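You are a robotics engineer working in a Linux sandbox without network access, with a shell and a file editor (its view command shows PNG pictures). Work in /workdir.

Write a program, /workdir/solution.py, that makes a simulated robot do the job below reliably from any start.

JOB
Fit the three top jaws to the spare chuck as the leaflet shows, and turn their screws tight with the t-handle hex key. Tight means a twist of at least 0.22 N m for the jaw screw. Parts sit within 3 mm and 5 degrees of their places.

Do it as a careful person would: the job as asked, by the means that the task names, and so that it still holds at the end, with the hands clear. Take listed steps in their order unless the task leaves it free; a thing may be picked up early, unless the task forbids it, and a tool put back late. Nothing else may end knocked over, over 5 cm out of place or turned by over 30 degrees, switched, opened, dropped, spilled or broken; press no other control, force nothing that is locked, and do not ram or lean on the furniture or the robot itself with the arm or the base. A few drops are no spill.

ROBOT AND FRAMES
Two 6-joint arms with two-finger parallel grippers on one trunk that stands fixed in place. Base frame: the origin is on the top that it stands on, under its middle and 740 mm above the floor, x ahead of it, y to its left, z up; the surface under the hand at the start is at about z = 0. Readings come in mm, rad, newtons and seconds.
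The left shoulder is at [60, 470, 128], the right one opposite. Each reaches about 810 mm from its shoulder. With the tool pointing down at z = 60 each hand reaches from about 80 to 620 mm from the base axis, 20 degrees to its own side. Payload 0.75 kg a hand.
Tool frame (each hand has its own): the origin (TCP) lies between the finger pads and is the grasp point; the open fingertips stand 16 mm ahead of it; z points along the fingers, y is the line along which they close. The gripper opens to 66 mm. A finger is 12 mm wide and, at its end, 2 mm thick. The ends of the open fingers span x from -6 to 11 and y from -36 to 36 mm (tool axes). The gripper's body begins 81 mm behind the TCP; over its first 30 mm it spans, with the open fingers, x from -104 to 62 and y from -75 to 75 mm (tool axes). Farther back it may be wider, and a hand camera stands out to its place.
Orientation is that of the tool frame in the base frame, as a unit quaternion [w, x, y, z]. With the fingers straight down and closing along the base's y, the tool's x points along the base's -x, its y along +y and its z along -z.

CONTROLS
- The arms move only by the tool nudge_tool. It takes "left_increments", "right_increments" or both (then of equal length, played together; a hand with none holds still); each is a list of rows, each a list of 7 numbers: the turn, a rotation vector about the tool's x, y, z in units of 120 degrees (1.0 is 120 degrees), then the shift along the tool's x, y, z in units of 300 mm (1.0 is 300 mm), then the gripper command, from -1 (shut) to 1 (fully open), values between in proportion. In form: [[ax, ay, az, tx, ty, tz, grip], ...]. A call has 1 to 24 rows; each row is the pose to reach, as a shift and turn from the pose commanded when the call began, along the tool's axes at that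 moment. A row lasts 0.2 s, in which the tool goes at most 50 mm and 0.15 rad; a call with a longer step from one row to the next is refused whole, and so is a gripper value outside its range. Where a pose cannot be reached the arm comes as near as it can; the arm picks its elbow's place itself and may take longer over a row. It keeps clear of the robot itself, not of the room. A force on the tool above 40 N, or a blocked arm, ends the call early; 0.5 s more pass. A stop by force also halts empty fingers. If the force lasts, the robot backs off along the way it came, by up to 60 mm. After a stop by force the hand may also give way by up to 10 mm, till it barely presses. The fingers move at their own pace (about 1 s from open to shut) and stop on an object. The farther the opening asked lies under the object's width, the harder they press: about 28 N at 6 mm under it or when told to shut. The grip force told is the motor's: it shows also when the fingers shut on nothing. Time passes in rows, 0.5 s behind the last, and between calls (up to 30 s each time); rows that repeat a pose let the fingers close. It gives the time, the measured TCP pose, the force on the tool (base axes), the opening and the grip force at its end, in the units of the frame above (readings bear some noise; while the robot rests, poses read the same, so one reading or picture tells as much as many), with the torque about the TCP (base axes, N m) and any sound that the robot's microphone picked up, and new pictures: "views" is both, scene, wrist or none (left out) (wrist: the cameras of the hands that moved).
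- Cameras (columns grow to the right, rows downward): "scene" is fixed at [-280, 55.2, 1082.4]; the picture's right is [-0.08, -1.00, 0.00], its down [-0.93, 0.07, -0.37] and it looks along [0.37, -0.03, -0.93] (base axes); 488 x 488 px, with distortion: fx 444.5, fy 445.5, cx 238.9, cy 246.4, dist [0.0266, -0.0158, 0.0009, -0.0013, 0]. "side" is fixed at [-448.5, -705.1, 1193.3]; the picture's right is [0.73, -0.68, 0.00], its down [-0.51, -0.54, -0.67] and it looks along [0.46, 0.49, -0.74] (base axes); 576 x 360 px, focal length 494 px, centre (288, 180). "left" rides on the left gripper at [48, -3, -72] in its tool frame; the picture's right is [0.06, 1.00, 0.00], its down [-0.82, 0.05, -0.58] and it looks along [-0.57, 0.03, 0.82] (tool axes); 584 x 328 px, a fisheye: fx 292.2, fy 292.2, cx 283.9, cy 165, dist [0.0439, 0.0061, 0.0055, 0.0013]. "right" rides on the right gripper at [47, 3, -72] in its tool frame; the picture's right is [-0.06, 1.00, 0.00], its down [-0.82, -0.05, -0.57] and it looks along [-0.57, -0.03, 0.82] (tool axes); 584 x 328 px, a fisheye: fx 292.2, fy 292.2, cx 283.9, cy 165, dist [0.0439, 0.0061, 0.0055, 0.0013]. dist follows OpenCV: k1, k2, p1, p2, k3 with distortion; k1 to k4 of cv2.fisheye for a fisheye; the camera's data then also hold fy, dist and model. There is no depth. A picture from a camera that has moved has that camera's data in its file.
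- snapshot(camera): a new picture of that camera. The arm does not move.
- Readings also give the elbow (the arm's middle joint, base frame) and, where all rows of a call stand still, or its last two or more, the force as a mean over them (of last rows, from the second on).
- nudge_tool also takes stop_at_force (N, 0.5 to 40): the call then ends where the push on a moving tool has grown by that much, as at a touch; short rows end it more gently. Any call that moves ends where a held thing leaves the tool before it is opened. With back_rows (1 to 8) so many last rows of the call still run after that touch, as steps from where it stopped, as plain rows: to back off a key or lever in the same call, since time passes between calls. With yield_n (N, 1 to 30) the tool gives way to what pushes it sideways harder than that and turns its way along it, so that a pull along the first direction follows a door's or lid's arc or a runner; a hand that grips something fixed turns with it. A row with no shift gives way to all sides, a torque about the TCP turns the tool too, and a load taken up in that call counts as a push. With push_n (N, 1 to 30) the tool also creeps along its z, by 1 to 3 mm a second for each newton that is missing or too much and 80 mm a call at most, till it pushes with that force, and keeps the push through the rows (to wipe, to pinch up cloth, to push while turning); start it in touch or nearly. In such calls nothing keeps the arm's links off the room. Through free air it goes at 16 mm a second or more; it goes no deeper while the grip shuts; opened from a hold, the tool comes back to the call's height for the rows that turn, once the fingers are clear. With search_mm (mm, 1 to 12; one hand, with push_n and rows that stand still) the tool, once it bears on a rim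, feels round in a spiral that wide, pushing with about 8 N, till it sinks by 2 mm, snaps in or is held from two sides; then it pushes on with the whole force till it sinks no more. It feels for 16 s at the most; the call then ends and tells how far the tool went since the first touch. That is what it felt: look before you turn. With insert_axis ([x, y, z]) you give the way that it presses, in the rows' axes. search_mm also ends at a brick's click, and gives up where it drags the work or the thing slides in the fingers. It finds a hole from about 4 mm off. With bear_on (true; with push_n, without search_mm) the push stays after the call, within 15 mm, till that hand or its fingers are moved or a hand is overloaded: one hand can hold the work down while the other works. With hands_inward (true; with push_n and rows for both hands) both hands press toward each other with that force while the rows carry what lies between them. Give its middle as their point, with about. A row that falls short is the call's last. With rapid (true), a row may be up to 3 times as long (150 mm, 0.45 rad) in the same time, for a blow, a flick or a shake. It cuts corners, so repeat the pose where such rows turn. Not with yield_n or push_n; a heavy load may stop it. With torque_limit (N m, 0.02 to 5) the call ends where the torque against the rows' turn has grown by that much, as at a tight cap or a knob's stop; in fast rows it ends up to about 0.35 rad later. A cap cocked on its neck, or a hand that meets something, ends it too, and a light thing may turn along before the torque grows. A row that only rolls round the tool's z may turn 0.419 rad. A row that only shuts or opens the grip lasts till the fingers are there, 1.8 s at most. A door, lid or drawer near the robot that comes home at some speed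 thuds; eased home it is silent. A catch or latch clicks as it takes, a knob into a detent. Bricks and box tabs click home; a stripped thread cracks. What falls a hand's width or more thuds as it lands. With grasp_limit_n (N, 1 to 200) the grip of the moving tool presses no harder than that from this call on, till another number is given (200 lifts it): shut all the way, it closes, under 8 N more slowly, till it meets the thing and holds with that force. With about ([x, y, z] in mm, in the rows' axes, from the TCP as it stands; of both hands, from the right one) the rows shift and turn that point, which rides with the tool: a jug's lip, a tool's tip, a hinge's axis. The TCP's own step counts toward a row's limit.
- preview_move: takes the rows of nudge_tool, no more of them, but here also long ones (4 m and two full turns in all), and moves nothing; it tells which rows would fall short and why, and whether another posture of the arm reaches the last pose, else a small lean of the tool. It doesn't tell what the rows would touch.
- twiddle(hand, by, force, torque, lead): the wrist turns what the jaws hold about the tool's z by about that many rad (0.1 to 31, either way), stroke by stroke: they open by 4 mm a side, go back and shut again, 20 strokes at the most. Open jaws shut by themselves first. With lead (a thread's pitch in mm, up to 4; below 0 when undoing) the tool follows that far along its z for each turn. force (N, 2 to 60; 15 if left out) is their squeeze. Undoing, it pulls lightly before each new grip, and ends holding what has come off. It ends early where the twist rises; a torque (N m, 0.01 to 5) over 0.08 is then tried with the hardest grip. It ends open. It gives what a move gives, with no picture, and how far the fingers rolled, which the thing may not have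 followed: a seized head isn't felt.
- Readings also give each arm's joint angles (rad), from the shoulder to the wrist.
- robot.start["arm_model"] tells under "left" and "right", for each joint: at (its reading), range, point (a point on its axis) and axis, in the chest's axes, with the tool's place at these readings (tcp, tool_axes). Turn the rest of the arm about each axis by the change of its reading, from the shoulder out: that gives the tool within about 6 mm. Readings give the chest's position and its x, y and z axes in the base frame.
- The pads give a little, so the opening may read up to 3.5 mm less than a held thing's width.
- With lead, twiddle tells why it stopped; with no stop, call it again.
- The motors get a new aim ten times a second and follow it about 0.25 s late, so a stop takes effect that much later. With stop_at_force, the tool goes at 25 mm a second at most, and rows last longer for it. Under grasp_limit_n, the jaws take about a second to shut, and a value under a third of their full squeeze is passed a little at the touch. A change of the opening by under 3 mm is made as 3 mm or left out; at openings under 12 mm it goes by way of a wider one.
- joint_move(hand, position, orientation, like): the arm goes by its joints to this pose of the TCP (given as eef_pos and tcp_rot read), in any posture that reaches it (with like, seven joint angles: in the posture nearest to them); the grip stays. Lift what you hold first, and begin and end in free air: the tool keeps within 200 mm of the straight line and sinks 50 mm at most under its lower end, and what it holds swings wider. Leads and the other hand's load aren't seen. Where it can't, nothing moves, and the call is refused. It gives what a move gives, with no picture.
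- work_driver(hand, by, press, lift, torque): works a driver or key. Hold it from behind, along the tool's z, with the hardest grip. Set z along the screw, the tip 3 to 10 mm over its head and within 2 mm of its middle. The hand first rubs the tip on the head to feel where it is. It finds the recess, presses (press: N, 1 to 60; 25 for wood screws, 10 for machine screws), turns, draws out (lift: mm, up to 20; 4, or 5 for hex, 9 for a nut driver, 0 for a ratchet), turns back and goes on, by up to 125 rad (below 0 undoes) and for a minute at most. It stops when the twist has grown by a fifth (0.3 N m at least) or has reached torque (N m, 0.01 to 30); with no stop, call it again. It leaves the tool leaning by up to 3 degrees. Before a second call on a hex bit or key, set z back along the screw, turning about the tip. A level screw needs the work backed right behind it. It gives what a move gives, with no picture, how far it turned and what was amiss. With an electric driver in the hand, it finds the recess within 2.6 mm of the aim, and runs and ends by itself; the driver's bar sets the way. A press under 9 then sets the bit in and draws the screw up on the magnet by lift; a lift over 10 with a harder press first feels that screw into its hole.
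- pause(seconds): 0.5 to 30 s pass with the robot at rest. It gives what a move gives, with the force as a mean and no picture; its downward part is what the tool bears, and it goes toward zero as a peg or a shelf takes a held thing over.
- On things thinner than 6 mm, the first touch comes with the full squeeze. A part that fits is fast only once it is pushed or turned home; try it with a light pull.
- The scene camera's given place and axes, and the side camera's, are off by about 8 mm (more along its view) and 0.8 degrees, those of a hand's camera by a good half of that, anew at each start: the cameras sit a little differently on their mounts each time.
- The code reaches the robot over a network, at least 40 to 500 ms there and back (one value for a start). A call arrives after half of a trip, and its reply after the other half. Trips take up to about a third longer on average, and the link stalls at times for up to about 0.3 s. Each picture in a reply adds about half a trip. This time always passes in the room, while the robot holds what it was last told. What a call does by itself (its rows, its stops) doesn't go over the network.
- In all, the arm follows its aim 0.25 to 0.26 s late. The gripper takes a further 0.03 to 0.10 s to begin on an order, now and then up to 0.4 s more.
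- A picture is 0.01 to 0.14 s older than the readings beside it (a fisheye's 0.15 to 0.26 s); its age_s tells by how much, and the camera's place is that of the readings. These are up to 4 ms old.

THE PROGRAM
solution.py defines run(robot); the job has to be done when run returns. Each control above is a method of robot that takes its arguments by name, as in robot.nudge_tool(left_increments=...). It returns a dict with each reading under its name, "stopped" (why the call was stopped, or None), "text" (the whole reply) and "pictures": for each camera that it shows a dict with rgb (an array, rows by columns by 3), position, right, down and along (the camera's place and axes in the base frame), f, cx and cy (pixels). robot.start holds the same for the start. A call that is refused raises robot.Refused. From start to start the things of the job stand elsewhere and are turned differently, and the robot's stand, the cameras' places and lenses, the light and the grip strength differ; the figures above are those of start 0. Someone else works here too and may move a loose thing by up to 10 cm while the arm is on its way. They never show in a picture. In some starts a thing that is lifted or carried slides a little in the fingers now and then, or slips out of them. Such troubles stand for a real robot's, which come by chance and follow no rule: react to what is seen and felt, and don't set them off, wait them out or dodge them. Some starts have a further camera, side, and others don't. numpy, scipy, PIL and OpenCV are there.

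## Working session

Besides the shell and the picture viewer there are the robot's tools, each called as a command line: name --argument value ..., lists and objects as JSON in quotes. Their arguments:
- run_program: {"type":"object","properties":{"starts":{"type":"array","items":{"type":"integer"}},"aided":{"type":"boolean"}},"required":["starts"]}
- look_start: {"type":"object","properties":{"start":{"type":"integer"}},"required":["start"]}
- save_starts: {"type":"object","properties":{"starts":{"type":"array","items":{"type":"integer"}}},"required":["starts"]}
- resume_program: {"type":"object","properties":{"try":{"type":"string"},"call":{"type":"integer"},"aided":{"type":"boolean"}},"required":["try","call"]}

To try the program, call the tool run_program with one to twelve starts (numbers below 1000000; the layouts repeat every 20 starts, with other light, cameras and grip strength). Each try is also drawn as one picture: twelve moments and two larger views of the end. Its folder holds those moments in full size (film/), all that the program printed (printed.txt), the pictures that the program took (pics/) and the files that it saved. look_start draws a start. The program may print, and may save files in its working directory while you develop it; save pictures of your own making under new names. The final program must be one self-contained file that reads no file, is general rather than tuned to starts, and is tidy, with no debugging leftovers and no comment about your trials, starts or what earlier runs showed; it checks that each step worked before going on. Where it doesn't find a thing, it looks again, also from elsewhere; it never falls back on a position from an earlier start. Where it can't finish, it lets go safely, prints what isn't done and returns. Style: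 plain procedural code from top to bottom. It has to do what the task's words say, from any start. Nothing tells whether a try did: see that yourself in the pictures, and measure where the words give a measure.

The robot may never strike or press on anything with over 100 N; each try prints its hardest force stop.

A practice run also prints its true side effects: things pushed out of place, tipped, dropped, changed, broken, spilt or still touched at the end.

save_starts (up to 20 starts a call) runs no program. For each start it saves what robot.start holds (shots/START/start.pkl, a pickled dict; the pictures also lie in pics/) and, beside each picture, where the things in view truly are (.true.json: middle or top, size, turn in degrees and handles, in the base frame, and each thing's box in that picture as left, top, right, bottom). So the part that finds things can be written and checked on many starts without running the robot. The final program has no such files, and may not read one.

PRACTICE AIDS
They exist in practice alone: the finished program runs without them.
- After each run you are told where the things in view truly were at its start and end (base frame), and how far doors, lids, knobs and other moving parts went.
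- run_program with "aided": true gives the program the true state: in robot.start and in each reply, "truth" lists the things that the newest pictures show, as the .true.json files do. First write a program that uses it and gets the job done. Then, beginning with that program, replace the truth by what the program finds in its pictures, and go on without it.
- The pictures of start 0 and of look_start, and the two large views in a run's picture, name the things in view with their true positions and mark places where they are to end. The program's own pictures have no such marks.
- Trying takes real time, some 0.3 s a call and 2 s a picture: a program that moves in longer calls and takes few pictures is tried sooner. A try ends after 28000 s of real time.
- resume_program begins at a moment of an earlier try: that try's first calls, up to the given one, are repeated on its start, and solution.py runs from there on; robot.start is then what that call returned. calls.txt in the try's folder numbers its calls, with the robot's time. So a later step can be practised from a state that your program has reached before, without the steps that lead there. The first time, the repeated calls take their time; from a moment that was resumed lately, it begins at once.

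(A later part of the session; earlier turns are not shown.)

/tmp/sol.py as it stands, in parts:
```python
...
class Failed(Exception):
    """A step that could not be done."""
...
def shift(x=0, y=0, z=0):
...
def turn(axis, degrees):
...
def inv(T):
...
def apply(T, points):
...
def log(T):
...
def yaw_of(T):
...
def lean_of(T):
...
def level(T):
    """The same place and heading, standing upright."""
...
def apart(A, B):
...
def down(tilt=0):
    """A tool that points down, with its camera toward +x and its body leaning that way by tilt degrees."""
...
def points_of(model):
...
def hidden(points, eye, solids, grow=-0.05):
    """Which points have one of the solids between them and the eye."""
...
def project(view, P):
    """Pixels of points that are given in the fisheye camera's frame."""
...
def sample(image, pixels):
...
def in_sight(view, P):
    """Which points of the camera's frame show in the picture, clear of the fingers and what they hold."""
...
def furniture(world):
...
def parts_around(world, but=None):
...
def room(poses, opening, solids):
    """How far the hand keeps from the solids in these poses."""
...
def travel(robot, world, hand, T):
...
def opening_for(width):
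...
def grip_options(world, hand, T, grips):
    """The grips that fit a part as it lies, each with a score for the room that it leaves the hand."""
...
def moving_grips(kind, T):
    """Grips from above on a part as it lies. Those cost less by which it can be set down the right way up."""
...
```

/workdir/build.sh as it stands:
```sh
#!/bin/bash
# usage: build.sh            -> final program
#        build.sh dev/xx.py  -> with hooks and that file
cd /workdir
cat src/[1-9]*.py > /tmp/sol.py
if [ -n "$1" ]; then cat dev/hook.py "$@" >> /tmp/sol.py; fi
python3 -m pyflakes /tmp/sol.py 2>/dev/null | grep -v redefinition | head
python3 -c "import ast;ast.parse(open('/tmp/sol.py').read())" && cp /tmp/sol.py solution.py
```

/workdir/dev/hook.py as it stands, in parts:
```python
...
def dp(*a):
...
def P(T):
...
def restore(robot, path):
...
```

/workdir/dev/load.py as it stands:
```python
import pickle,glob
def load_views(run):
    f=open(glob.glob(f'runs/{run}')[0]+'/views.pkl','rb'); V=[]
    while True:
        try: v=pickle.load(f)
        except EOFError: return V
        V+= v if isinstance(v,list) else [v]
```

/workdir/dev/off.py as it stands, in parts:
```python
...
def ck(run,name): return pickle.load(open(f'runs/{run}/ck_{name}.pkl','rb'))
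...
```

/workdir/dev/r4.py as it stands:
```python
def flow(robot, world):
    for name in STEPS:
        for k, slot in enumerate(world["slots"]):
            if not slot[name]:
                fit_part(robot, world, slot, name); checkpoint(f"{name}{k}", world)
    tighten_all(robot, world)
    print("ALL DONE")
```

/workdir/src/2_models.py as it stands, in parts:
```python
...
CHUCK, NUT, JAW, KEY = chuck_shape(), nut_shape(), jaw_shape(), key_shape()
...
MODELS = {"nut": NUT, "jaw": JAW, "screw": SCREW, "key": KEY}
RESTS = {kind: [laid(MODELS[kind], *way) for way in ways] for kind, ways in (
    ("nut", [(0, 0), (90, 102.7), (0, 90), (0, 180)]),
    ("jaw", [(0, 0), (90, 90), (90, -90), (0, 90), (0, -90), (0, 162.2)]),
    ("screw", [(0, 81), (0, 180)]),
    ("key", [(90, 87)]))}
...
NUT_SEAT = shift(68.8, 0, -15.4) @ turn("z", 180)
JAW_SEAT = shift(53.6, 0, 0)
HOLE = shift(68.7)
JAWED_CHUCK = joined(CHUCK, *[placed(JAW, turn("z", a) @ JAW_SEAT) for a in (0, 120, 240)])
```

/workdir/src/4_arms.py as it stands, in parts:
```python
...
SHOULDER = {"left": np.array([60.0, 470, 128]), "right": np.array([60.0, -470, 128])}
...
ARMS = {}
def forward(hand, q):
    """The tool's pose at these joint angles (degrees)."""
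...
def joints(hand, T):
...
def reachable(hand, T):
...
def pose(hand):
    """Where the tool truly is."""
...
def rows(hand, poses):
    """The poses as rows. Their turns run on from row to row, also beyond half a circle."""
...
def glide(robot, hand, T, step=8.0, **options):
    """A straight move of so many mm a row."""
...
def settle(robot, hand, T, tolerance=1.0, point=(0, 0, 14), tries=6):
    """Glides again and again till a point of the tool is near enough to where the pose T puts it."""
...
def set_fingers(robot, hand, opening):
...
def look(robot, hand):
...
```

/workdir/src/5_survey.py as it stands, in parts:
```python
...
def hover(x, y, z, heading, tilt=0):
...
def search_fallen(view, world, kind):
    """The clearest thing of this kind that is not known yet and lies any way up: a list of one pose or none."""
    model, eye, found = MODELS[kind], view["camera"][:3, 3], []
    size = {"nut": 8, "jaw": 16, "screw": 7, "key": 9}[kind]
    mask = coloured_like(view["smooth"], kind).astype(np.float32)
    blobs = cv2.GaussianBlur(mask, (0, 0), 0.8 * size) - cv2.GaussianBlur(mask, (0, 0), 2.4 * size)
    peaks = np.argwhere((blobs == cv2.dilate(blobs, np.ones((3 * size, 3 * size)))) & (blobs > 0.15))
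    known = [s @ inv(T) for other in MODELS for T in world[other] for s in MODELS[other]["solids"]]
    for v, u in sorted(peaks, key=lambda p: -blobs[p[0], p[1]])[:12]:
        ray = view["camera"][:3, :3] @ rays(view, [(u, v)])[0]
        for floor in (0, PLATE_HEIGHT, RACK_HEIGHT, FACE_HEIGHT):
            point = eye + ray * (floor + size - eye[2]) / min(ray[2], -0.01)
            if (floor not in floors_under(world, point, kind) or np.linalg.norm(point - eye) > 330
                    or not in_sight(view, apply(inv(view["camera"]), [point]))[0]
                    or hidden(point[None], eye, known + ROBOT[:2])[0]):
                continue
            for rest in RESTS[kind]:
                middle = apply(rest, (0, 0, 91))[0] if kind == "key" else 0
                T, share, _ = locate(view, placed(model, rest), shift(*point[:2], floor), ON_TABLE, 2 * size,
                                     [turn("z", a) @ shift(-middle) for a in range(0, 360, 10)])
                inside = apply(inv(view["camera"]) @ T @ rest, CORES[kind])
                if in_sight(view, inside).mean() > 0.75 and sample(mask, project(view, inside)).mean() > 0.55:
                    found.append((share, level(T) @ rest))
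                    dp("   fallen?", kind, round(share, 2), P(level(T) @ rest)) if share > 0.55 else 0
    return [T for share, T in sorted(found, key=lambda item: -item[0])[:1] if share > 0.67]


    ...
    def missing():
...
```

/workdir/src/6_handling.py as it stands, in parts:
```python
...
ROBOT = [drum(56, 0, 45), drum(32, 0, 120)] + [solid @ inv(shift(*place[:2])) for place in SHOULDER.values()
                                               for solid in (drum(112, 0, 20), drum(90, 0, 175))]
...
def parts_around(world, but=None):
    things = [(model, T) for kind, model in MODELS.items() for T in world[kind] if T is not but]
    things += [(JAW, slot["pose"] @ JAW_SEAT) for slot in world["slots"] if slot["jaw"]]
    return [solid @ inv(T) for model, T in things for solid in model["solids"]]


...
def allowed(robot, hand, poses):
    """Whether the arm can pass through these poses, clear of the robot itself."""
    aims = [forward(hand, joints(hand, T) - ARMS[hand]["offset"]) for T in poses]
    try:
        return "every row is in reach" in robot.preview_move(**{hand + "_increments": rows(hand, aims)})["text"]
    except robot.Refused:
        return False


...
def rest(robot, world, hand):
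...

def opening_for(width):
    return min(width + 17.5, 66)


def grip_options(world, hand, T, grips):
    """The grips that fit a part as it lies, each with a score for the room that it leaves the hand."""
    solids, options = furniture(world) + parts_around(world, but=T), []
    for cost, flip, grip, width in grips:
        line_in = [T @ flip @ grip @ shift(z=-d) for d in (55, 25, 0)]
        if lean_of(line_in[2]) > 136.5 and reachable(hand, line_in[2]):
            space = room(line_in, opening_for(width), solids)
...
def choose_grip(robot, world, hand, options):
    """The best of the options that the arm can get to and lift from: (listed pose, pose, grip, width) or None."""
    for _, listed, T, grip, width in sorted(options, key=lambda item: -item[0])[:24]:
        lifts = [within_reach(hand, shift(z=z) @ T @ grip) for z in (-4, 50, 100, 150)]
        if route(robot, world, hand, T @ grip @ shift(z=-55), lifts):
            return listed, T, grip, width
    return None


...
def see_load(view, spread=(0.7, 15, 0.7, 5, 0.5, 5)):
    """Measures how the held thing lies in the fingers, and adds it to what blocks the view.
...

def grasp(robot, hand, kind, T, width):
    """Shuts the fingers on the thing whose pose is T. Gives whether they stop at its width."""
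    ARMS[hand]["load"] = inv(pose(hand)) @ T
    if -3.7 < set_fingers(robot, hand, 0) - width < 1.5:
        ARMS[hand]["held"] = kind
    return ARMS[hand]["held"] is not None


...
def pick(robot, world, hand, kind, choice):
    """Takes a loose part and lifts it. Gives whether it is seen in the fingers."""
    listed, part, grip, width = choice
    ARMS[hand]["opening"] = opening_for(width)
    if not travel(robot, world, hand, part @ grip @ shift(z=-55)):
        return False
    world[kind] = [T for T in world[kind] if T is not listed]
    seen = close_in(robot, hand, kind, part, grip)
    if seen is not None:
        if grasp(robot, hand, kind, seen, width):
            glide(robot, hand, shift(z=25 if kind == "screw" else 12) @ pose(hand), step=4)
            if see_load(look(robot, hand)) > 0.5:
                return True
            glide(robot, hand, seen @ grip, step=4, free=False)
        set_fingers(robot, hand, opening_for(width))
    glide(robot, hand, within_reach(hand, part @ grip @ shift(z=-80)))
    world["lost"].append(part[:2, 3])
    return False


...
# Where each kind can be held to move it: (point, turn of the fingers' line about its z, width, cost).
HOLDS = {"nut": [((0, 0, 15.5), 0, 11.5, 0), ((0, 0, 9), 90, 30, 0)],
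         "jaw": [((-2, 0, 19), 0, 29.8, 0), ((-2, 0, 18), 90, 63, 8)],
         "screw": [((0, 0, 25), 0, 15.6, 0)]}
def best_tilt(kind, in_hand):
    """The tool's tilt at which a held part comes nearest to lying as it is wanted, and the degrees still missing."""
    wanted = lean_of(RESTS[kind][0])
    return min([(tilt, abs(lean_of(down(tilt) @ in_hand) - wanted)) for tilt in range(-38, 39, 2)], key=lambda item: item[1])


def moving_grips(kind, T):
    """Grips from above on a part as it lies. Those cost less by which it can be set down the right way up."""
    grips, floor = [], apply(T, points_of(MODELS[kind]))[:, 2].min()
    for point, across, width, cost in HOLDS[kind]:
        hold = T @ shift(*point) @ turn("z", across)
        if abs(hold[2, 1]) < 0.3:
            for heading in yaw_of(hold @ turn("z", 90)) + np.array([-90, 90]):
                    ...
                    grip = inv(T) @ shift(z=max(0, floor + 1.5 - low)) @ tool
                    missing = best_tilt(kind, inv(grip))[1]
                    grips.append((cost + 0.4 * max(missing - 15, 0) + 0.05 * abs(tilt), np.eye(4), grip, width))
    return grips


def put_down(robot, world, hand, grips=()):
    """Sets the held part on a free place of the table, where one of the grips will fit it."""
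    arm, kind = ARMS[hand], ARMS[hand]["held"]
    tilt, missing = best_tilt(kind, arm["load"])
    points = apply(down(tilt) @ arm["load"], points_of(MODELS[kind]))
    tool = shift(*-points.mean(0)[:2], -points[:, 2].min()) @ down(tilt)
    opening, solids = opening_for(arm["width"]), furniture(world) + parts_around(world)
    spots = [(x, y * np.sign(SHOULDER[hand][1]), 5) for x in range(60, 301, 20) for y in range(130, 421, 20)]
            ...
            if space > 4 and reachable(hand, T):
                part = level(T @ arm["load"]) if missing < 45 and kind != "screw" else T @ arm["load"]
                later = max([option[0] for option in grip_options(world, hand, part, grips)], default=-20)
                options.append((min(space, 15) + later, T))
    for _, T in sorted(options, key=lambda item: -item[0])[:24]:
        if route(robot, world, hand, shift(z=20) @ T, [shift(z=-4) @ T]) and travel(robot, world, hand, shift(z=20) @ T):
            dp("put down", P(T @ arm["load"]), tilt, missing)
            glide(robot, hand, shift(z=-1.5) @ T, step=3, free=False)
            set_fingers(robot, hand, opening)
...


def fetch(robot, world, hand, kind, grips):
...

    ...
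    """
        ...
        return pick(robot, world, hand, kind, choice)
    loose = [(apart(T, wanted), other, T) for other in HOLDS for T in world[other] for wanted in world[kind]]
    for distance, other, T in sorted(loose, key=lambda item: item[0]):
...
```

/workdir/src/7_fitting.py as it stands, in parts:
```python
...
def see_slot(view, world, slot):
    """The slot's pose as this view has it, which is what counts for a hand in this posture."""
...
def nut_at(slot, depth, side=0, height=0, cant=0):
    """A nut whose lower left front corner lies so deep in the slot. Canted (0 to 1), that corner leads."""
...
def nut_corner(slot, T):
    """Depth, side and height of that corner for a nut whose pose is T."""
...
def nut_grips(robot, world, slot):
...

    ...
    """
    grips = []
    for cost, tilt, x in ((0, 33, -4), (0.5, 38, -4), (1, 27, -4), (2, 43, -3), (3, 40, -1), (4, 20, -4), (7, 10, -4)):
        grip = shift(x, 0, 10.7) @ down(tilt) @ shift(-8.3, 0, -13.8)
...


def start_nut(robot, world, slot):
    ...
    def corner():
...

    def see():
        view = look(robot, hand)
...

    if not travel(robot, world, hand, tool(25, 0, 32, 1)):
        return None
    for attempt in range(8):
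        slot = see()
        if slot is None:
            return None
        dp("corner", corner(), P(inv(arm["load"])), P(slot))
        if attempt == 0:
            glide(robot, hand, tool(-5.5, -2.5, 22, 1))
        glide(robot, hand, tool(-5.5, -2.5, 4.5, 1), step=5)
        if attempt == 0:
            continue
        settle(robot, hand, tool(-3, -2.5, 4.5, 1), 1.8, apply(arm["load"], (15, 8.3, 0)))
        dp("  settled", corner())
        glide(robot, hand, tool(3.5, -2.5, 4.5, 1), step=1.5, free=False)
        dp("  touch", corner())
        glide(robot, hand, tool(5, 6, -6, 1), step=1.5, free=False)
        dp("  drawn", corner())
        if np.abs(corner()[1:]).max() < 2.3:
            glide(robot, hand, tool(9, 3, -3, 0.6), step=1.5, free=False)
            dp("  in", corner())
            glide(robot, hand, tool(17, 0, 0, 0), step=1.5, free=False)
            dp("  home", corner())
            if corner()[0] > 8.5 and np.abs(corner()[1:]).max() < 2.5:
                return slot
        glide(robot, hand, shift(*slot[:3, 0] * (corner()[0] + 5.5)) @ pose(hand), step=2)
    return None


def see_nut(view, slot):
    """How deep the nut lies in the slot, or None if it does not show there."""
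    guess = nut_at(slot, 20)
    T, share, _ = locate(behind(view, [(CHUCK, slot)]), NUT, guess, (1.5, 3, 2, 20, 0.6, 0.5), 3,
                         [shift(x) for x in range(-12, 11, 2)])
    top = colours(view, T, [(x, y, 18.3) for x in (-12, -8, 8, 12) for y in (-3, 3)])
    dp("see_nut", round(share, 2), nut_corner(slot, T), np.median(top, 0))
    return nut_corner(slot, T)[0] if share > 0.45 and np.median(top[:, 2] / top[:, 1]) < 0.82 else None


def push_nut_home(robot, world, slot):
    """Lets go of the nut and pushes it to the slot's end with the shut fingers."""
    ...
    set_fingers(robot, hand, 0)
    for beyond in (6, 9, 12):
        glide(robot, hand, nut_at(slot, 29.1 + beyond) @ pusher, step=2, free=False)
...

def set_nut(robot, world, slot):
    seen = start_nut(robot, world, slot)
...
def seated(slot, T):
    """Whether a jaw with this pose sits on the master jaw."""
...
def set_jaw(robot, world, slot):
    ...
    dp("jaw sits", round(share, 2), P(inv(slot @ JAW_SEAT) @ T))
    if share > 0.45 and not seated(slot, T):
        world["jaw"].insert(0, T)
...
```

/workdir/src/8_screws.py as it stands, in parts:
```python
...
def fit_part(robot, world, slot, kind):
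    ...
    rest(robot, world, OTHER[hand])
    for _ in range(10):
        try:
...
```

```bash
cd /workdir && grep -v -E "  close|choose_grip None" runs/036_start62/dev.txt | awk '{n=substr($1,2)+0; if(n>=225 && n<=306) print}' | cut -c1-135;  python3 dev/lg.py 036_start62 left 240 305 | grep -v preview | grep -i "out of reach" | awk '{printf "%s ", $1}'; echo; grep -E "survey" runs/036_start53/dev.txt | sed -n '2,5p' | cut -c1-200; python3 dev/lg.py 036_start53 left 225 248 | cut -c1-170 | tail -17
```

```text
[241 380s] pick [(11.2, '(-5.1,0.1,25.1 yaw 0.3 lean 147.3)')]
[247 390s] corner [25.1  2.3 32.8] (-4.4,0.0,25.4 yaw 0.4 lean 148.2) (161.8,101.3,78.7 yaw 59.1 lean 0.1)
[251 396s] corner [-6.9 -1.3  2.6] (-5.0,0.0,26.1 yaw 0.3 lean 151.8) (161.2,101.6,78.8 yaw 59.0 lean 0.2)
[254 400s]   settled [-4.1 -2.5  3.4]
[255 402s]   touch [ 1.6 -2.6  3.7]
[256 405s]   drawn [ 1.2  0.6 -4.9]
[259 408s] corner [-2.3  0.7  3.1] (-1.4,0.2,24.9 yaw 0.8 lean 135.8) (161.1,101.9,78.9 yaw 59.0 lean 0.3)
[261 413s]   settled [-4.6 -2.7  5. ]
[262 415s]   touch [ 1.9 -3.   4.4]
[263 418s]   drawn [ 2.   0.8 -3.8]
[266 421s] corner [-1.2  0.2  4.7] (-0.6,0.4,22.9 yaw 1.1 lean 121.8) (161.4,101.2,78.9 yaw 59.1 lean 0.4)
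[268 425s]   settled [-2.8 -2.3  4.6]
[269 427s]   touch [ 3.  -3.   4.5]
[270 430s]   drawn [ 2.1  7.  -2.9]
[273 433s] corner [-7.5  6.8 -3.5] (0.7,0.5,23.0 yaw 1.0 lean 124.8) (161.1,100.7,78.9 yaw 59.0 lean 0.5)
[275 436s]   settled [-3.8 -3.1  4.2]
[276 438s]   touch [ 1.4 -2.9  4.2]
[277 441s]   drawn [ 1.8  0.  -1.7]
[278 445s]   in [ 1.2  0.1 -1.6]
[279 449s]   home [5.7 0.6 0.6]
[282 452s] corner [-1.9  2.3  1. ] (0.9,0.3,24.8 yaw 0.9 lean 118.6) (162.1,101.1,78.7 yaw 59.4 lean 0.5)
[284 456s]   settled [-3.7 -2.9  4.4]
[285 458s]   touch [ 3.6 -4.5  4.2]
[286 461s]   drawn [ 3.2  4.5 -2.3]
[289 464s] corner [-6.6  4.3 -2.3] (1.8,0.2,24.8 yaw 0.8 lean 118.6) (161.1,100.6,78.8 yaw 59.0 lean 0.5)
[293 469s]   settled [-3.3 -3.4  4.1]
[294 471s]   touch [ 2.7 -2.4  4.6]
[295 474s]   drawn [ 3.5  0.5 -1. ]
[296 477s]   in [ 3.1  0.5 -1.3]
[297 481s]   home [ 6.   0.9 -0.3]
[306 502s] put down (63.3,270.0,6.0 yaw -0.3 lean 23.4) 38 23.40342762531408

[227 335s] survey {'nut': [(75, 334, -2, 0)], 'jaw': [(160, 332, 1, 0), (148, 218, 1, 0), (226, 124, 3, 0)]}
[280 390s] survey {'nut': [(75, 334, -2, 0)], 'jaw': [(202, 289, 1, 0), (226, 124, 1, 0), (147, 218, 0, 0)]}
[319 406s] survey {'nut': [(72, 334, -2, 0)], 'jaw': [(226, 124, 3, 0), (147, 218, 1, 0), (202, 289, 1, 0)]}
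[358 420s] survey {'nut': [(73, 334, -2, 0)], 'jaw': [(225, 124, 3, 0), (146, 218, 1, 0), (202, 289, 1, 0)]}
232 preview_move every row is in reach
233 preview_move every row is in reach
234 preview_move every row is in reach
235 preview_move left hand would fall short: row 8, 9, 10, 11 (row 8: the arm would meet the robot's body; short by 13.0 mm and 0.0 rad; another posture of the arm rea
236 preview_move left hand would fall short: row 18, 19, 20, 21 (row 18: the arm would meet the robot's body; short by 12.0 mm and 0.0 rad; another posture of the arm 
237 preview_move left hand would fall short: row 8, 9, 10, 11 (row 8: the arm would meet the robot's body; short by 28.0 mm and 0.0 rad; another posture of the arm rea
238 preview_move left hand would fall short: row 18, 19, 20, 21 (row 18: the arm would meet the robot's body; short by 25.0 mm and 0.0 rad; another posture of the arm 
239 preview_move left hand would fall short: row 8, 9, 10, 11 (row 8: the arm would meet the robot's body; short by 11.0 mm and 0.0 rad; another posture of the arm rea
240 preview_move left hand would fall short: row 18, 19, 20, 21 (row 18: the arm would meet the robot's body; short by 7.0 mm and 0.0 rad; another posture of the arm r
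241 preview_move left hand would fall short: row 8, 9, 10, 11 (row 8: the arm would meet the robot's body; short by 11.0 mm and 0.0 rad; another posture of the arm rea
242 preview_move left hand would fall short: row 18, 19, 20, 21 (row 18: the arm would meet the robot's body; short by 4.0 mm and 0.0 rad; another posture of the arm r
243 preview_move left hand would fall short: row 7, 8, 9 (row 7: the arm would meet the robot's body; short by 31.0 mm and 0.0 rad; another posture of the arm reaches 
244 preview_move left hand would fall short: row 17, 18, 19 (row 17: the arm would meet the robot's body; short by 28.0 mm and 0.0 rad; another posture of the arm reac
245 preview_move left hand would fall short: row 8, 9, 10, 11 (row 8: the arm would meet the robot's body; short by 43.0 mm and 0.0 rad; another posture of the arm rea
246 preview_move left hand would fall short: row 18, 19, 20, 21 (row 18: the arm would meet the robot's body; short by 37.0 mm and 0.0 rad; another posture of the arm 
247 preview_move left hand would fall short: row 8, 9, 10, 11 (row 8: the arm would meet the robot's body; short by 20.0 mm and 0.0 rad; another posture of the arm rea
248 preview_move left hand would fall short: row 18, 19, 20, 21 (row 18: the arm would meet the robot's body; short by 17.0 mm and 0.0 rad; another posture of the arm 
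```

```bash
cd /workdir && cat > dev/nutstat.py <<'E'
import re,sys,glob
for f in sorted(sum([glob.glob(a+'/dev.txt') for a in sys.argv[1:]],[])):
    out=[];cur=None
    for l in open(f):
        if '] pick [(11' in l: cur=None
        m=re.search(r'corner \[.*\] \(.*lean ([\d.]+)\) \(.* yaw (-?[\d.]+)',l)
        if m and cur is None: cur=1; out.append(f"| {'A' if abs(float(m[2]))>150 else 'B' if float(m[2])>0 else 'C'}{180-float(m[1]):.0f}")
        m=re.search(r'drawn \[(.*)\]',l)
        if m: v=m[1].split(); out.append(f"({float(v[1]):.0f},{float(v[2]):.1f})")
        m=re.search(r'  home \[(.*)\]',l)
        if m: out.append(f"h{float(m[1].split()[0]):.0f}")
        m=re.search(r'see_nut ([\d.]+)',l)
        if m: out.append(f"s{m[1]}")
    print(f.split('/')[1][4:],' '.join(out)[:230])
E
python3 dev/nutstat.py runs/036_* runs/035_*; python3 - <<'E'
exec(open('/workdir/dev/off.py').read())
n,arms,world=ck('036_start53','nut1'); ARMS.update(arms); print(arms['left']['offset'])
T=shift(73,334,-2)@turn('z',-32); world['nut']=[T]; world['jaw']=[shift(202,289,0)]
for c,f,g,w in moving_grips('nut',T):
    G=T@g; L=[G@shift(z=-d) for d in (55,25,0)]
    if 180-lean_of(G)>20: print(w,round(c,1),'lean dir',round(np.degrees(np.arctan2(-G[1,2],-G[0,2]))),'tilt',round(180-lean_of(G)),'x dir',round(yaw_of(G)),reachable('left',G),np.round(joints('left',G)),round(room(L,opening_for(w),furniture(world)+parts_around(world,T))))
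E
```

```text
start50 | A38 (0,0.8) h15 s0.65 | C38 (0,0.4) h14 s0.63 | B27 (1,-2.5) (0,-0.5) h13 s0.69
start14 | A34 (0,0.8) h15 s0.73 | C30 (0,0.7) h16 s0.58 | B33 (1,-3.0) (0,-1.9) h12 s0.76
start49 | A40 (-0,1.1) h14 s0.59 | C33 (0,-0.4) h14 s0.66 | B34 (0,0.5) h11 s0.57
start53 | A34 (-2,2.5) (-3,2.8) (-0,0.9) h15 s0.71 | C32 (-0,0.5) h16 s0.56
start55 | A28 (3,9.1) (0,25.7) (-0,25.7) (-0,25.9) (-0,26.2) (-0,26.3) (-0,26.3) | A31 (-2,1.8) (-2,2.5) (-3,2.6) (-2,2.2) (-0,-0.2) h14 s0.56 | C35 (0,0.9) h14 s0.42 | C35 (2,-1.4) h10 | C35 (3,-3.0) (4,-3.0) (3,-5.3) (4,-0.8) (2,-23.4)
start56 | A35 (0,0.4) h16 s0.72 | C32 (0,0.1) h14 s0.68 | B19 (1,-1.6) h11 s0.68
start62 | A33 (0,0.9) h13 s0.67 | C38 (1,0.3) h14 s0.56 | B32 (1,-4.9) (1,-3.8) (7,-2.9) (0,-1.7) h6 (4,-2.3) (0,-1.0) h6 | B32 (1,-5.5) (0,-3.1) (-0,-0.2) h7 (1,-2.1) h5 | B32 (0,-5.7) (1,-2.6) (1,-2.1) h7 (4,-2.2) (1,-1.5) h7
start64 | A33 (-2,4.6) (3,-0.7) (-0,1.2) h14 s0.7 s0.63 | C28 (0,-3.4) (0,-0.1) h15 s0.58 | B32 (1,-1.3) h10 s0.49
start67 | A33 (0,0.9) h15 s0.7 | C26 (-0,-1.3) h14 s0.57 | B41 (1,-0.1) h9 s0.69
start68 | A32 (0,0.4) h14 s0.73 | C33 (0,0.3) h15 s0.64 | B32 (1,-0.7) h14 s0.66
start72 | A38 (0,1.1) h14 s0.6 s0.66 | C32 (-1,-1.7) h15 s0.64 | B32 (1,-2.0) h10 s0.61
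start77 | A40 (-2,2.7) (-2,4.7) (0,1.4) h14 s0.67 | C33 (1,0.1) h13 s0.75 | B33 (0,-0.0) h14 s0.67
start79 | A35 (-2,3.1) (-3,3.3) (-0,0.7) h15 s0.74 | C32 (0,0.3) h14 s0.56 | B32 (1,-0.1) h13 s0.57
[-0.3   0.08 -0.21 -1.8  -2.43 -2.36]
11.5 1.2 lean dir -32 tilt 25 x dir -32 True [-65. -10. 150. -15.  63. 157.] -1
11.5 1.2 lean dir 148 tilt 25 x dir -32 True [-127.  -31.  166.   32.   52.   63.] -57
11.5 1.6 lean dir -32 tilt 32 x dir -32 True [-61.  -4. 147. -16.  67. 161.] 5
11.5 1.6 lean dir 148 tilt 32 x dir -32 True [-138.  -25.  167.   38.   55.   47.] -57
11.5 1.9 lean dir -32 tilt 38 x dir -32 True [-59.   1. 144. -17.  71. 164.] 7
11.5 1.9 lean dir 148 tilt 38 x dir -32 True [-146.  -19.  167.   41.   58.   35.] -57
11.5 1.2 lean dir 148 tilt 25 x dir 148 True [-123.  -32.  166.   33.   51. -113.] -55
11.5 1.2 lean dir -32 tilt 25 x dir 148 True [-64.  -9. 149. -15.  62. -22.] 7
11.5 1.6 lean dir 148 tilt 32 x dir 148 True [-135.  -27.  167.   39.   55. -130.] -57
11.5 1.6 lean dir -32 tilt 32 x dir 148 True [-61.  -3. 146. -16.  66. -18.] 5
11.5 1.9 lean dir 148 tilt 38 x dir 148 True [-144.  -21.  167.   42.   59. -142.] -57
11.5 1.9 lean dir -32 tilt 38 x dir 148 True [-59.   2. 143. -17.  70. -16.] -4
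30 1.2 lean dir 58 tilt 25 x dir 58 True [-47. -37. 170. -35.  46.  99.] -55
30 1.2 lean dir -122 tilt 25 x dir 58 True [-99.  -5. 147.  11.  62.  16.] 6
30 1.6 lean dir 58 tilt 32 x dir 58 False [-32. -34. 172. -43.  51. 121.] -67
30 1.6 lean dir -122 tilt 32 x dir 58 True [-102.    1.  144.   12.   67.   13.] 7
30 1.9 lean dir 58 tilt 38 x dir 58 False [-19. -28. 173. -47.  55. 137.] -76
30 1.9 lean dir -122 tilt 38 x dir 58 True [-103.    6.  141.   12.   70.   11.] 7
30 1.2 lean dir -122 tilt 25 x dir -122 True [ -99.   -7.  148.   11.   62. -164.] -10
30 1.2 lean dir 58 tilt 25 x dir -122 True [-43. -37. 171. -35.  47. -77.] -61
30 1.6 lean dir -122 tilt 32 x dir -122 True [-101.   -1.  145.   12.   67. -167.] 0
30 1.6 lean dir 58 tilt 32 x dir -122 False [-28. -32. 172. -43.  51. -55.] -71
30 1.9 lean dir -122 tilt 38 x dir -122 True [-103.    4.  142.   13.   71. -169.] 7
30 1.9 lean dir 58 tilt 38 x dir -122 False [-16. -25. 173. -46.  55. -39.] -80
```

```bash
cd /workdir && for s in 53 64 77 79; do echo -n "$s: "; python3 dev/lg.py 036_start$s left 50 3000 | grep -v preview | grep -i "out of reach" | awk '{printf "%s ", $1}'; echo; done; grep -v -E "  close|choose_grip" runs/036_start77/dev.txt | sed -n '4,22p' | cut -c1-120; python3 dev/lg.py 036_start55 left 116 116 | cut -c1-400
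cat > dev/r7.py <<'E'
def main(robot):
    world = restore(robot, "/workdir/runs/036_start53/ck_nut1.pkl")
    T = shift(73,334,-2) @ turn('z',-32); world['nut']=[T]
    travel(robot, world, "left", hover(100, 280, 175, 90))
    opts = grip_options(world, "left", T, moving_grips("nut", T))
    for real in (66, 10):
        set_fingers(robot, "left", real)
        for o in opts[:6]:
            out = []
            for op in (66, 30, 10):
                ARMS["left"]["opening"] = op
                G = o[2] @ o[3]
                aims = [forward("left", joints("left", X) - ARMS["left"]["offset"]) for X in (G @ shift(z=-55), G)]
                t = robot.preview_move(left_increments=rows("left", aims))["text"]
                out.append(t[t.find("short by"):][:18] if "short by" in t else "ok")
            print(real, o[4], round(180 - lean_of(G)), round(yaw_of(G)), out)
E
./build.sh dev/r4.py dev/r7.py
```

```text
53: 
64: 104 107 119 
77: 104 107 118 130 131 132 133 134 135 136 
79: 
[95 134s] pick [(11.2, '(-2.7,-0.0,25.7 yaw -0.5 lean 140.5)')]
[102 150s] corner [24.8  0.7 31. ] (-2.8,0.0,25.7 yaw -0.7 lean 139.9) (157.3,0.9,79.0 yaw -179.5 lean 0.3)
[106 155s] corner [-7.  -1.8 15.2] (-2.6,0.1,25.8 yaw -1.1 lean 139.9) (157.0,0.9,79.5 yaw -179.6 lean 0.4)
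[112 163s]   settled [-3.4 -1.7  4.3]
[113 165s]   touch [ 2.2 -3.1  5.1]
[114 168s]   drawn [ 2.  -1.8  2.7]
[117 171s] corner [-4.8 -2.3  3.9] (-2.9,0.2,25.7 yaw -1.0 lean 139.8) (156.8,1.5,79.7 yaw -179.3 lean 0.4)
[124 180s]   settled [-3.3 -2.1  6.2]
[125 182s]   touch [ 2.2 -2.4  5.9]
[126 185s]   drawn [ 2.3 -2.3  4.7]
[129 188s] corner [-5.5 -2.5  6.3] (-2.9,0.2,25.7 yaw -0.6 lean 139.8) (156.7,1.6,79.7 yaw -179.3 lean 0.5)
[136 196s]   settled [-6.1 -2.6  6.8]
[137 198s]   touch [ 2.5 -2.3  3.8]
[138 201s]   drawn [3.3 0.3 1.4]
[139 204s]   in [3.7 0.3 0.9]
[140 209s]   home [13.8  0.2  0.4]
[146 221s] pushed [29.1 -0.4 -0.4]
[149 224s] see_nut 0.67 [29.5 -0.3  0.3] [49.  43.6 25.6]
[150 226s] checkpoint nut0
116 nudge 5  156.4 [51.5, 4.7, 96.6] F [0.9, -0.5, 1.6] w 11.3 29.4 left hand out of reach, approached as far as the arm can: row 5 (row 5: the arm would meet the robot's body; short by 6.0 mm and 0.0 rad)
```

resume_program --try "036_start53" --call 192

```text
start 53: the program ran to its end; ended at 315 s after 42 calls; force stops 0; side effects: none; picture: runs/037_start53/film.png
truly, at the start (base frame, mm): t-nut middle [11.0, 183.0, 9.0], turned -21.0 degrees; top jaw middle [221.0, 127.0, 20.0], turned 9.0 degrees; t-nut middle [34.0, 263.0, 9.0], turned 20.0 degrees; top jaw middle [141.0, 221.0, 20.0], turned -35.0 degrees; t-nut middle [73.0, 338.0, 9.0], turned -9.0 degrees; top jaw middle [152.0, 335.0, 20.0], turned -34.0 degrees; jaw screw middle [50.0, -195.0, 21.0], turned -90.0 degrees; jaw screw middle [50.0, -240.0, 21.0], turned -90.0 degrees; jaw screw middle [50.0, -285.0, 21.0], turned -90.0 degrees; t-handle hex key middle [180.0, -250.0, 57.0], turned -90.0 degrees; leaflet middle [447.0, -61.0, 133.0], turned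 -91.0 degrees
truly, at the end (base frame, mm): t-nut middle [91.0, 0.0, 72.0], turned 179.0 degrees; top jaw middle [221.0, 127.0, 20.0], turned 9.0 degrees; t-nut middle [195.0, -60.0, 72.0], turned -60.0 degrees; top jaw middle [141.0, 221.0, 20.0], turned -35.0 degrees; t-nut middle [73.0, 338.0, 9.0], turned -9.0 degrees; top jaw middle [152.0, 335.0, 20.0], turned -34.0 degrees; jaw screw middle [50.0, -195.0, 21.0], turned -90.0 degrees; jaw screw middle [50.0, -240.0, 21.0], turned -90.0 degrees; jaw screw middle [50.0, -285.0, 21.0], turned -90.0 degrees; t-handle hex key middle [180.0, -250.0, 57.0], turned -90.0 degrees; leaflet middle [447.0, -61.0, 133.0], turned -91.0 degrees
66 11.5 32 -32 ['short by 37.0 mm a', 'short by 37.0 mm a', 'short by 37.0 mm a']
66 11.5 25 148 ['short by 44.0 mm a', 'short by 44.0 mm a', 'short by 44.0 mm a']
66 30 12 58 ['short by 7.0 mm an', 'short by 7.0 mm an', 'short by 7.0 mm an']
66 30 25 58 ['short by 21.0 mm a', 'short by 21.0 mm a', 'short by 21.0 mm a']
66 30 32 58 ['short by 14.0 mm a', 'short by 14.0 mm a', 'short by 14.0 mm a']
66 30 38 58 ['short by 7.0 mm an', 'short by 7.0 mm an', 'short by 7.0 mm an']
10 11.5 32 -32 ['ok', 'ok', 'ok']
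10 11.5 25 148 ['ok', 'ok', 'ok']
10 30 12 58 ['short by 23.0 mm a', 'short by 23.0 mm a', 'short by 23.0 mm a']
10 30 25 58 ['ok', 'ok', 'ok']
10 30 32 58 ['ok', 'ok', 'ok']
10 30 38 58 ['ok', 'ok', 'ok']
calls 234 time 311 cpu 0
```

```bash
cd /workdir && python3 - <<'E'
def sub(f,a,b):
    s=open(f).read(); assert s.count(a)==1,(f,a,s.count(a)); open(f,'w').write(s.replace(a,b))
f='src/6_handling.py'
sub(f,'''    """Whether the arm can pass through these poses, clear of the robot itself."""''','''    """Whether the arm can pass through these poses, clear of the robot itself, with the fingers as they stand."""''')
sub(f,'''def opening_for(width):
    return min(width + 17.5, 66)
''','''def opening_for(width):
    return min(width + 16, 66)


def ready_fingers(robot, hand, opening):
    """Sets the empty fingers, so that previews count with this opening."""
    if abs(ARMS[hand]["width"] - opening) > 3:
        set_fingers(robot, hand, opening)
    ARMS[hand]["opening"] = opening
''')
sub(f,'''        lifts = [within_reach''','''        ready_fingers(robot, hand, opening_for(width))
        lifts = [within_reach''')
sub(f,'''    ARMS[hand]["opening"] = opening_for(width)
    if not travel''','''    if not travel''')
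sub(f,'''            if see_load(look(robot, hand)) > 0.5:
                return True
''','''            if see_load(look(robot, hand)) > 0.5 and not has_slid(hand, inv(grip), 4, 14):
                return True
''')
sub(f,'''def grasp(robot''','''def has_slid(hand, before, mm, degrees):
    """Whether the held thing lies farther than that from how it lay before, as seen at the fingertips."""
    off = log(shift(-3.4, 0, -12) @ ARMS[hand]["load"] @ inv(before) @ shift(3.4, 0, 12))
    dp("  slid", off[3:], round(np.degrees(np.linalg.norm(off[:3]))))
    return np.linalg.norm(off[3:]) > mm or np.linalg.norm(off[:3]) > np.radians(degrees)


def grasp(robot''')
sub(f,'''    """The tool's tilt at which a held part comes nearest to lying as it is wanted, and the degrees still missing."""
    wanted = lean_of(RESTS[kind][0])
    return min([(tilt, abs(lean_of(down(tilt) @ in_hand) - wanted)) for tilt in range(-38, 39, 2)], key=lambda item: item[1])
''','''    """The tool's tilt at which to let go of a held part, so that it comes to rest the best way up that it can.

    Gives a cost, that tilt and the lean at which the part will rest.
    """
    rests = [lean_of(T) for T in RESTS[kind]]
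    leans = [(tilt, lean_of(down(tilt) @ in_hand)) for tilt in range(-38, 39, 2)]
    return min((abs(lean - rest) + 0.4 * abs(rest - rests[0]), tilt, rest) for tilt, lean in leans for rest in rests)
''')
sub(f,'''                    missing = best_tilt(kind, inv(grip))[1]
                    grips.append((cost + 0.4 * max(missing - 15, 0) + 0.05 * abs(tilt), np.eye(4), grip, width))''','''                    missing = best_tilt(kind, inv(grip))[0]
                    grips.append((cost + 0.8 * max(missing - 15, 0) + 0.05 * abs(tilt), np.eye(4), grip, width))''')
sub(f,'''    tilt, missing = best_tilt(kind, arm["load"])
    points = apply(down(tilt) @ arm["load"], points_of(MODELS[kind]))
    tool = shift(*-points.mean(0)[:2], -points[:, 2].min()) @ down(tilt)
''','''    _, tilt, lean = best_tilt(kind, arm["load"])
    points = apply(down(tilt) @ arm["load"], points_of(MODELS[kind]))
    tool = shift(*-points.mean(0)[:2], -points[:, 2].min()) @ down(tilt)
    resting = tool @ arm["load"] if lean > 1 else shift(z=-(tool @ arm["load"])[2, 3]) @ level(tool @ arm["load"])
    if lean > 1 and kind != "screw":
        grips = moving_grips(kind, resting)
''')
sub(f,'''                part = level(T @ arm["load"]) if missing < 45 and kind != "screw" else T @ arm["load"]
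                later = max([option[0] for option in grip_options(world, hand, part, grips)], default=-20)
                options.append((min(space, 15) + later, T))''','''                later = [option[0] for option in grip_options(world, hand, T @ inv(tool) @ resting, grips)]
                options.append((min(space, 15) + max(later, default=-50), T))''')
sub(f,'''tilt, missing)
''','''tilt, lean)
''')
s=open(f).read()
a=s.index('    loose = [(apart(T, wanted)')
s=s[:a]+'''    for wanted in world[kind]:
        moving = moving_grips(kind, wanted)
        count = len(grip_options(world, hand, wanted, moving))
        in_the_way = [(other, T) for other in HOLDS for T in world[other] if count < len(
            grip_options({**world, other: [X for X in world[other] if X is not T]}, hand, wanted, moving))]
        for other, T in [(kind, wanted)] + in_the_way:
            choice = choose_grip(robot, world, hand, grip_options(world, hand, T, moving_grips(other, T)))
            if choice:
                if pick(robot, world, hand, other, choice):
                    put_down(robot, world, hand, grips if other == kind else ())
                return False
    world["lost"] += [T[:2, 3] for T in world[kind]]
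    world[kind] = []
    return False


'''
s=s.replace('''"nut": [((0, 0, 15.5), 0, 11.5, 0), ((0, 0, 9), 90, 30, 0)]''','''"nut": [((0, 0, 9), 90, 30, 0)] + [((x, 0, 15.5), 0, 11.5, abs(x) / 3) for x in (0, -8, 8)]''')
s=s.replace('''    things += [(JAW, slot["pose"] @ JAW_SEAT) for slot in world["slots"] if slot["jaw"]]
''','''    things += [(MODELS[kind], slot["pose"] @ seat) for slot in world["slots"] for kind, seat in SEATS.items() if slot[kind]]
''')
open(f,'w').write(s)
sub('src/2_models.py','''JAWED_CHUCK =''','''SEATS = {"nut": NUT_SEAT, "jaw": JAW_SEAT, "screw": HOLE @ shift(z=2)}
JAWED_CHUCK =''')

f='src/5_survey.py'
sub(f,'''    known = [s @ inv(T) for other in MODELS for T in world[other] for s in MODELS[other]["solids"]]
''','''    known = parts_around(world) + ROBOT[:2]
''')
sub(f,'''hidden(point[None], eye, known + ROBOT[:2])[0]''','''hidden(point[None], eye, known, 3)[0]''')
sub(f,'''                if in_sight(view, inside).mean() > 0.75 and sample(mask, project(view, inside)).mean() > 0.55:''','''                if (abs(T[2, 3] - floor) < 4 and in_sight(view, inside).mean() > 0.75
                        and sample(mask, project(view, inside)).mean() > 0.55):''')
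sub(f,'''[:1] if share > 0.67]''','''[:1] if share > 0.64]''')

f='src/7_fitting.py'
s=open(f).read()
a=s.index('    if not travel(robot, world, hand, tool(25, 0, 32, 1))'); b=s.index('def see_nut')
s=s[:a]+'''    if not travel(robot, world, hand, tool(25, 0, 32, 1)):
        return None
    taken = arm["load"]
    press = min(5, 5 * (apart(pose(hand), shift(*SHOULDER[hand])) / 480) ** 2)
    for attempt in range(7):
        view = look(robot, hand)
        if see_load(view) < 0.5 or has_slid(hand, taken, 4, 18):
            break
        slot = see_slot(view, world, slot)
        dp("corner", corner(), P(inv(arm["load"])), P(slot))
        if not allowed(robot, hand, [tool(-4, -2.5, 4.5, 1), tool(5, 0, -2, 1), tool(12, 0, 0, 0)]):
            dp("not allowed")
            break
        if attempt == 0:
            glide(robot, hand, tool(-5.5, -2.5, 22, 1))
        glide(robot, hand, tool(-5.5, -2.5, 4.5, 1), step=5)
        if attempt == 0:
            continue
        settle(robot, hand, tool(-3, -2.5, 4.5, 1), 1.8, apply(arm["load"], (15, 8.3, 0)))
        dp("  settled", corner())
        glide(robot, hand, tool(3.5, -2.5, 4.5, 1), step=1.5, free=False)
        dp("  touch", corner())
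        for extra in (0, 3):
            glide(robot, hand, tool(4.5, -2.5, -press - extra, 1), step=1.5, free=False)
            dp("  floor", corner())
            if corner()[2] < 1.8:
                break
        glide(robot, hand, tool(5, 5, 1 - press - extra, 1), step=1.5, free=False)
        dp("  drawn", corner())
        if corner()[2] < -2:
            press *= 0.6
        if np.abs(corner()[1:]).max() < 2.3:
            glide(robot, hand, tool(9, 3, -press / 2, 0.6), step=1.5, free=False)
            dp("  in", corner())
            glide(robot, hand, tool(17, 0, 0, 0), step=1.5, free=False)
            dp("  home", corner())
            if corner()[0] > 8.5 and np.abs(corner()[1:]).max() < 2.5:
                return slot
        glide(robot, hand, shift(*slot[:3, 0] * (corner()[0] + 5.5)) @ pose(hand), step=2)
    return None


'''+s[b:]
a=s.index('    def see():'); b=s.index('    if not travel(robot, world, hand, tool(25')
s=s[:a]+s[b:]
s=s.replace('''if share > 0.45 and np.median(top[:, 2] / top[:, 1]) < 0.82 else None''','''if share > 0.3 and np.median(top[:, 2] / top[:, 1]) < 0.8 else None''')
a=s.index('    for beyond in (6, 9, 12)'); b=s.index('def set_nut')
s=s[:a]+'''    for beyond in (6, 9, 11, 13):
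        glide(robot, hand, nut_at(slot, 29.1 + beyond) @ pusher, step=2, free=False)
        dp("pushed", nut_corner(slot, pose(hand) @ inv(pusher)))
        glide(robot, hand, nut_at(slot, 24) @ pusher, step=3)
        view = look(robot, hand)
        slot = see_slot(view, world, slot)
        depth = see_nut(view, slot)
        if depth is not None and depth > 28.4:
            break
    glide(robot, hand, shift(z=45) @ pose(hand))
    if depth is None:
        view = look(robot, hand)
        depth = see_nut(view, see_slot(view, world, slot))
    if depth is not None and depth < 28:
        raise Failed("a T-nut sticks in its slot")
    return depth is not None


'''+s[b:]
s=s.replace('''    grips = []
    for cost, tilt, x in''','''    ready_fingers(robot, "left", opening_for(11.5))
    grips = []
    for cost, tilt, x in''')
s=s.replace('''    grips = []
    ways =''','''    ready_fingers(robot, "left", opening_for(29.8))
    grips = []
    ways =''')
s=s.replace('''    if share > 0.45 and not seated(slot, T):''','''    glide(robot, hand, shift(z=20) @ pose(hand))
    if share > 0.45 and not seated(slot, T):''')
open(f,'w').write(s)
f='src/8_screws.py'
sub(f,'''    grips = []
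    for tilt in range(-40''','''    ready_fingers(robot, "right", opening_for(15.6))
    grips = []
    for tilt in range(-40''')
sub(f,'for _ in range(10):','for _ in range(15):')
E
./build.sh dev/r4.py
```

```text
(no output)
```

run_program --starts '[62]'

```text
start 62: the program ran to its end; ended at 1838 s after 1177 calls; force stops 0; side effects: none; picture: runs/038_start62/film.png
truly, at the start (base frame, mm): t-nut middle [-1.0, 161.0, 9.0], turned -19.0 degrees; top jaw middle [284.0, 209.0, 20.0], turned 35.0 degrees; t-nut middle [60.0, 316.0, 9.0], turned 5.0 degrees; top jaw middle [217.0, 333.0, 20.0], turned 31.0 degrees; t-nut middle [56.0, 275.0, 9.0], turned 28.0 degrees; top jaw middle [207.0, 467.0, 20.0], turned 1.0 degrees; jaw screw middle [50.0, -95.0, 21.0], turned -90.0 degrees; jaw screw middle [50.0, -140.0, 21.0], turned -90.0 degrees; jaw screw middle [50.0, -185.0, 21.0], turned -90.0 degrees; t-handle hex key middle [180.0, -150.0, 57.0], turned -90.0 degrees
truly, at the end (base frame, mm): t-nut middle [90.0, 100.0, 72.0], turned 179.0 degrees; top jaw middle [187.0, 54.0, 98.0], turned -61.0 degrees; t-nut middle [194.0, 160.0, 72.0], turned 59.0 degrees; top jaw middle [106.0, 100.0, 98.0], turned 180.0 degrees; t-nut middle [195.0, 40.0, 72.0], turned -61.0 degrees; top jaw middle [187.0, 147.0, 98.0], turned 60.0 degrees; jaw screw middle [194.0, 160.0, 91.0], turned -32.0 degrees; jaw screw middle [90.0, 100.0, 91.0], turned 13.0 degrees; jaw screw middle [195.0, 40.0, 91.0], turned -19.0 degrees; t-handle hex key middle [179.0, -150.0, 57.0], turned -91.0 degrees; leaflet middle [465.0, 13.0, 133.0], turned -100.0 degrees
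All three jaws are fitted and tight, and the key is back in its holder.
calls 1177 time 1838 cpu 46
```

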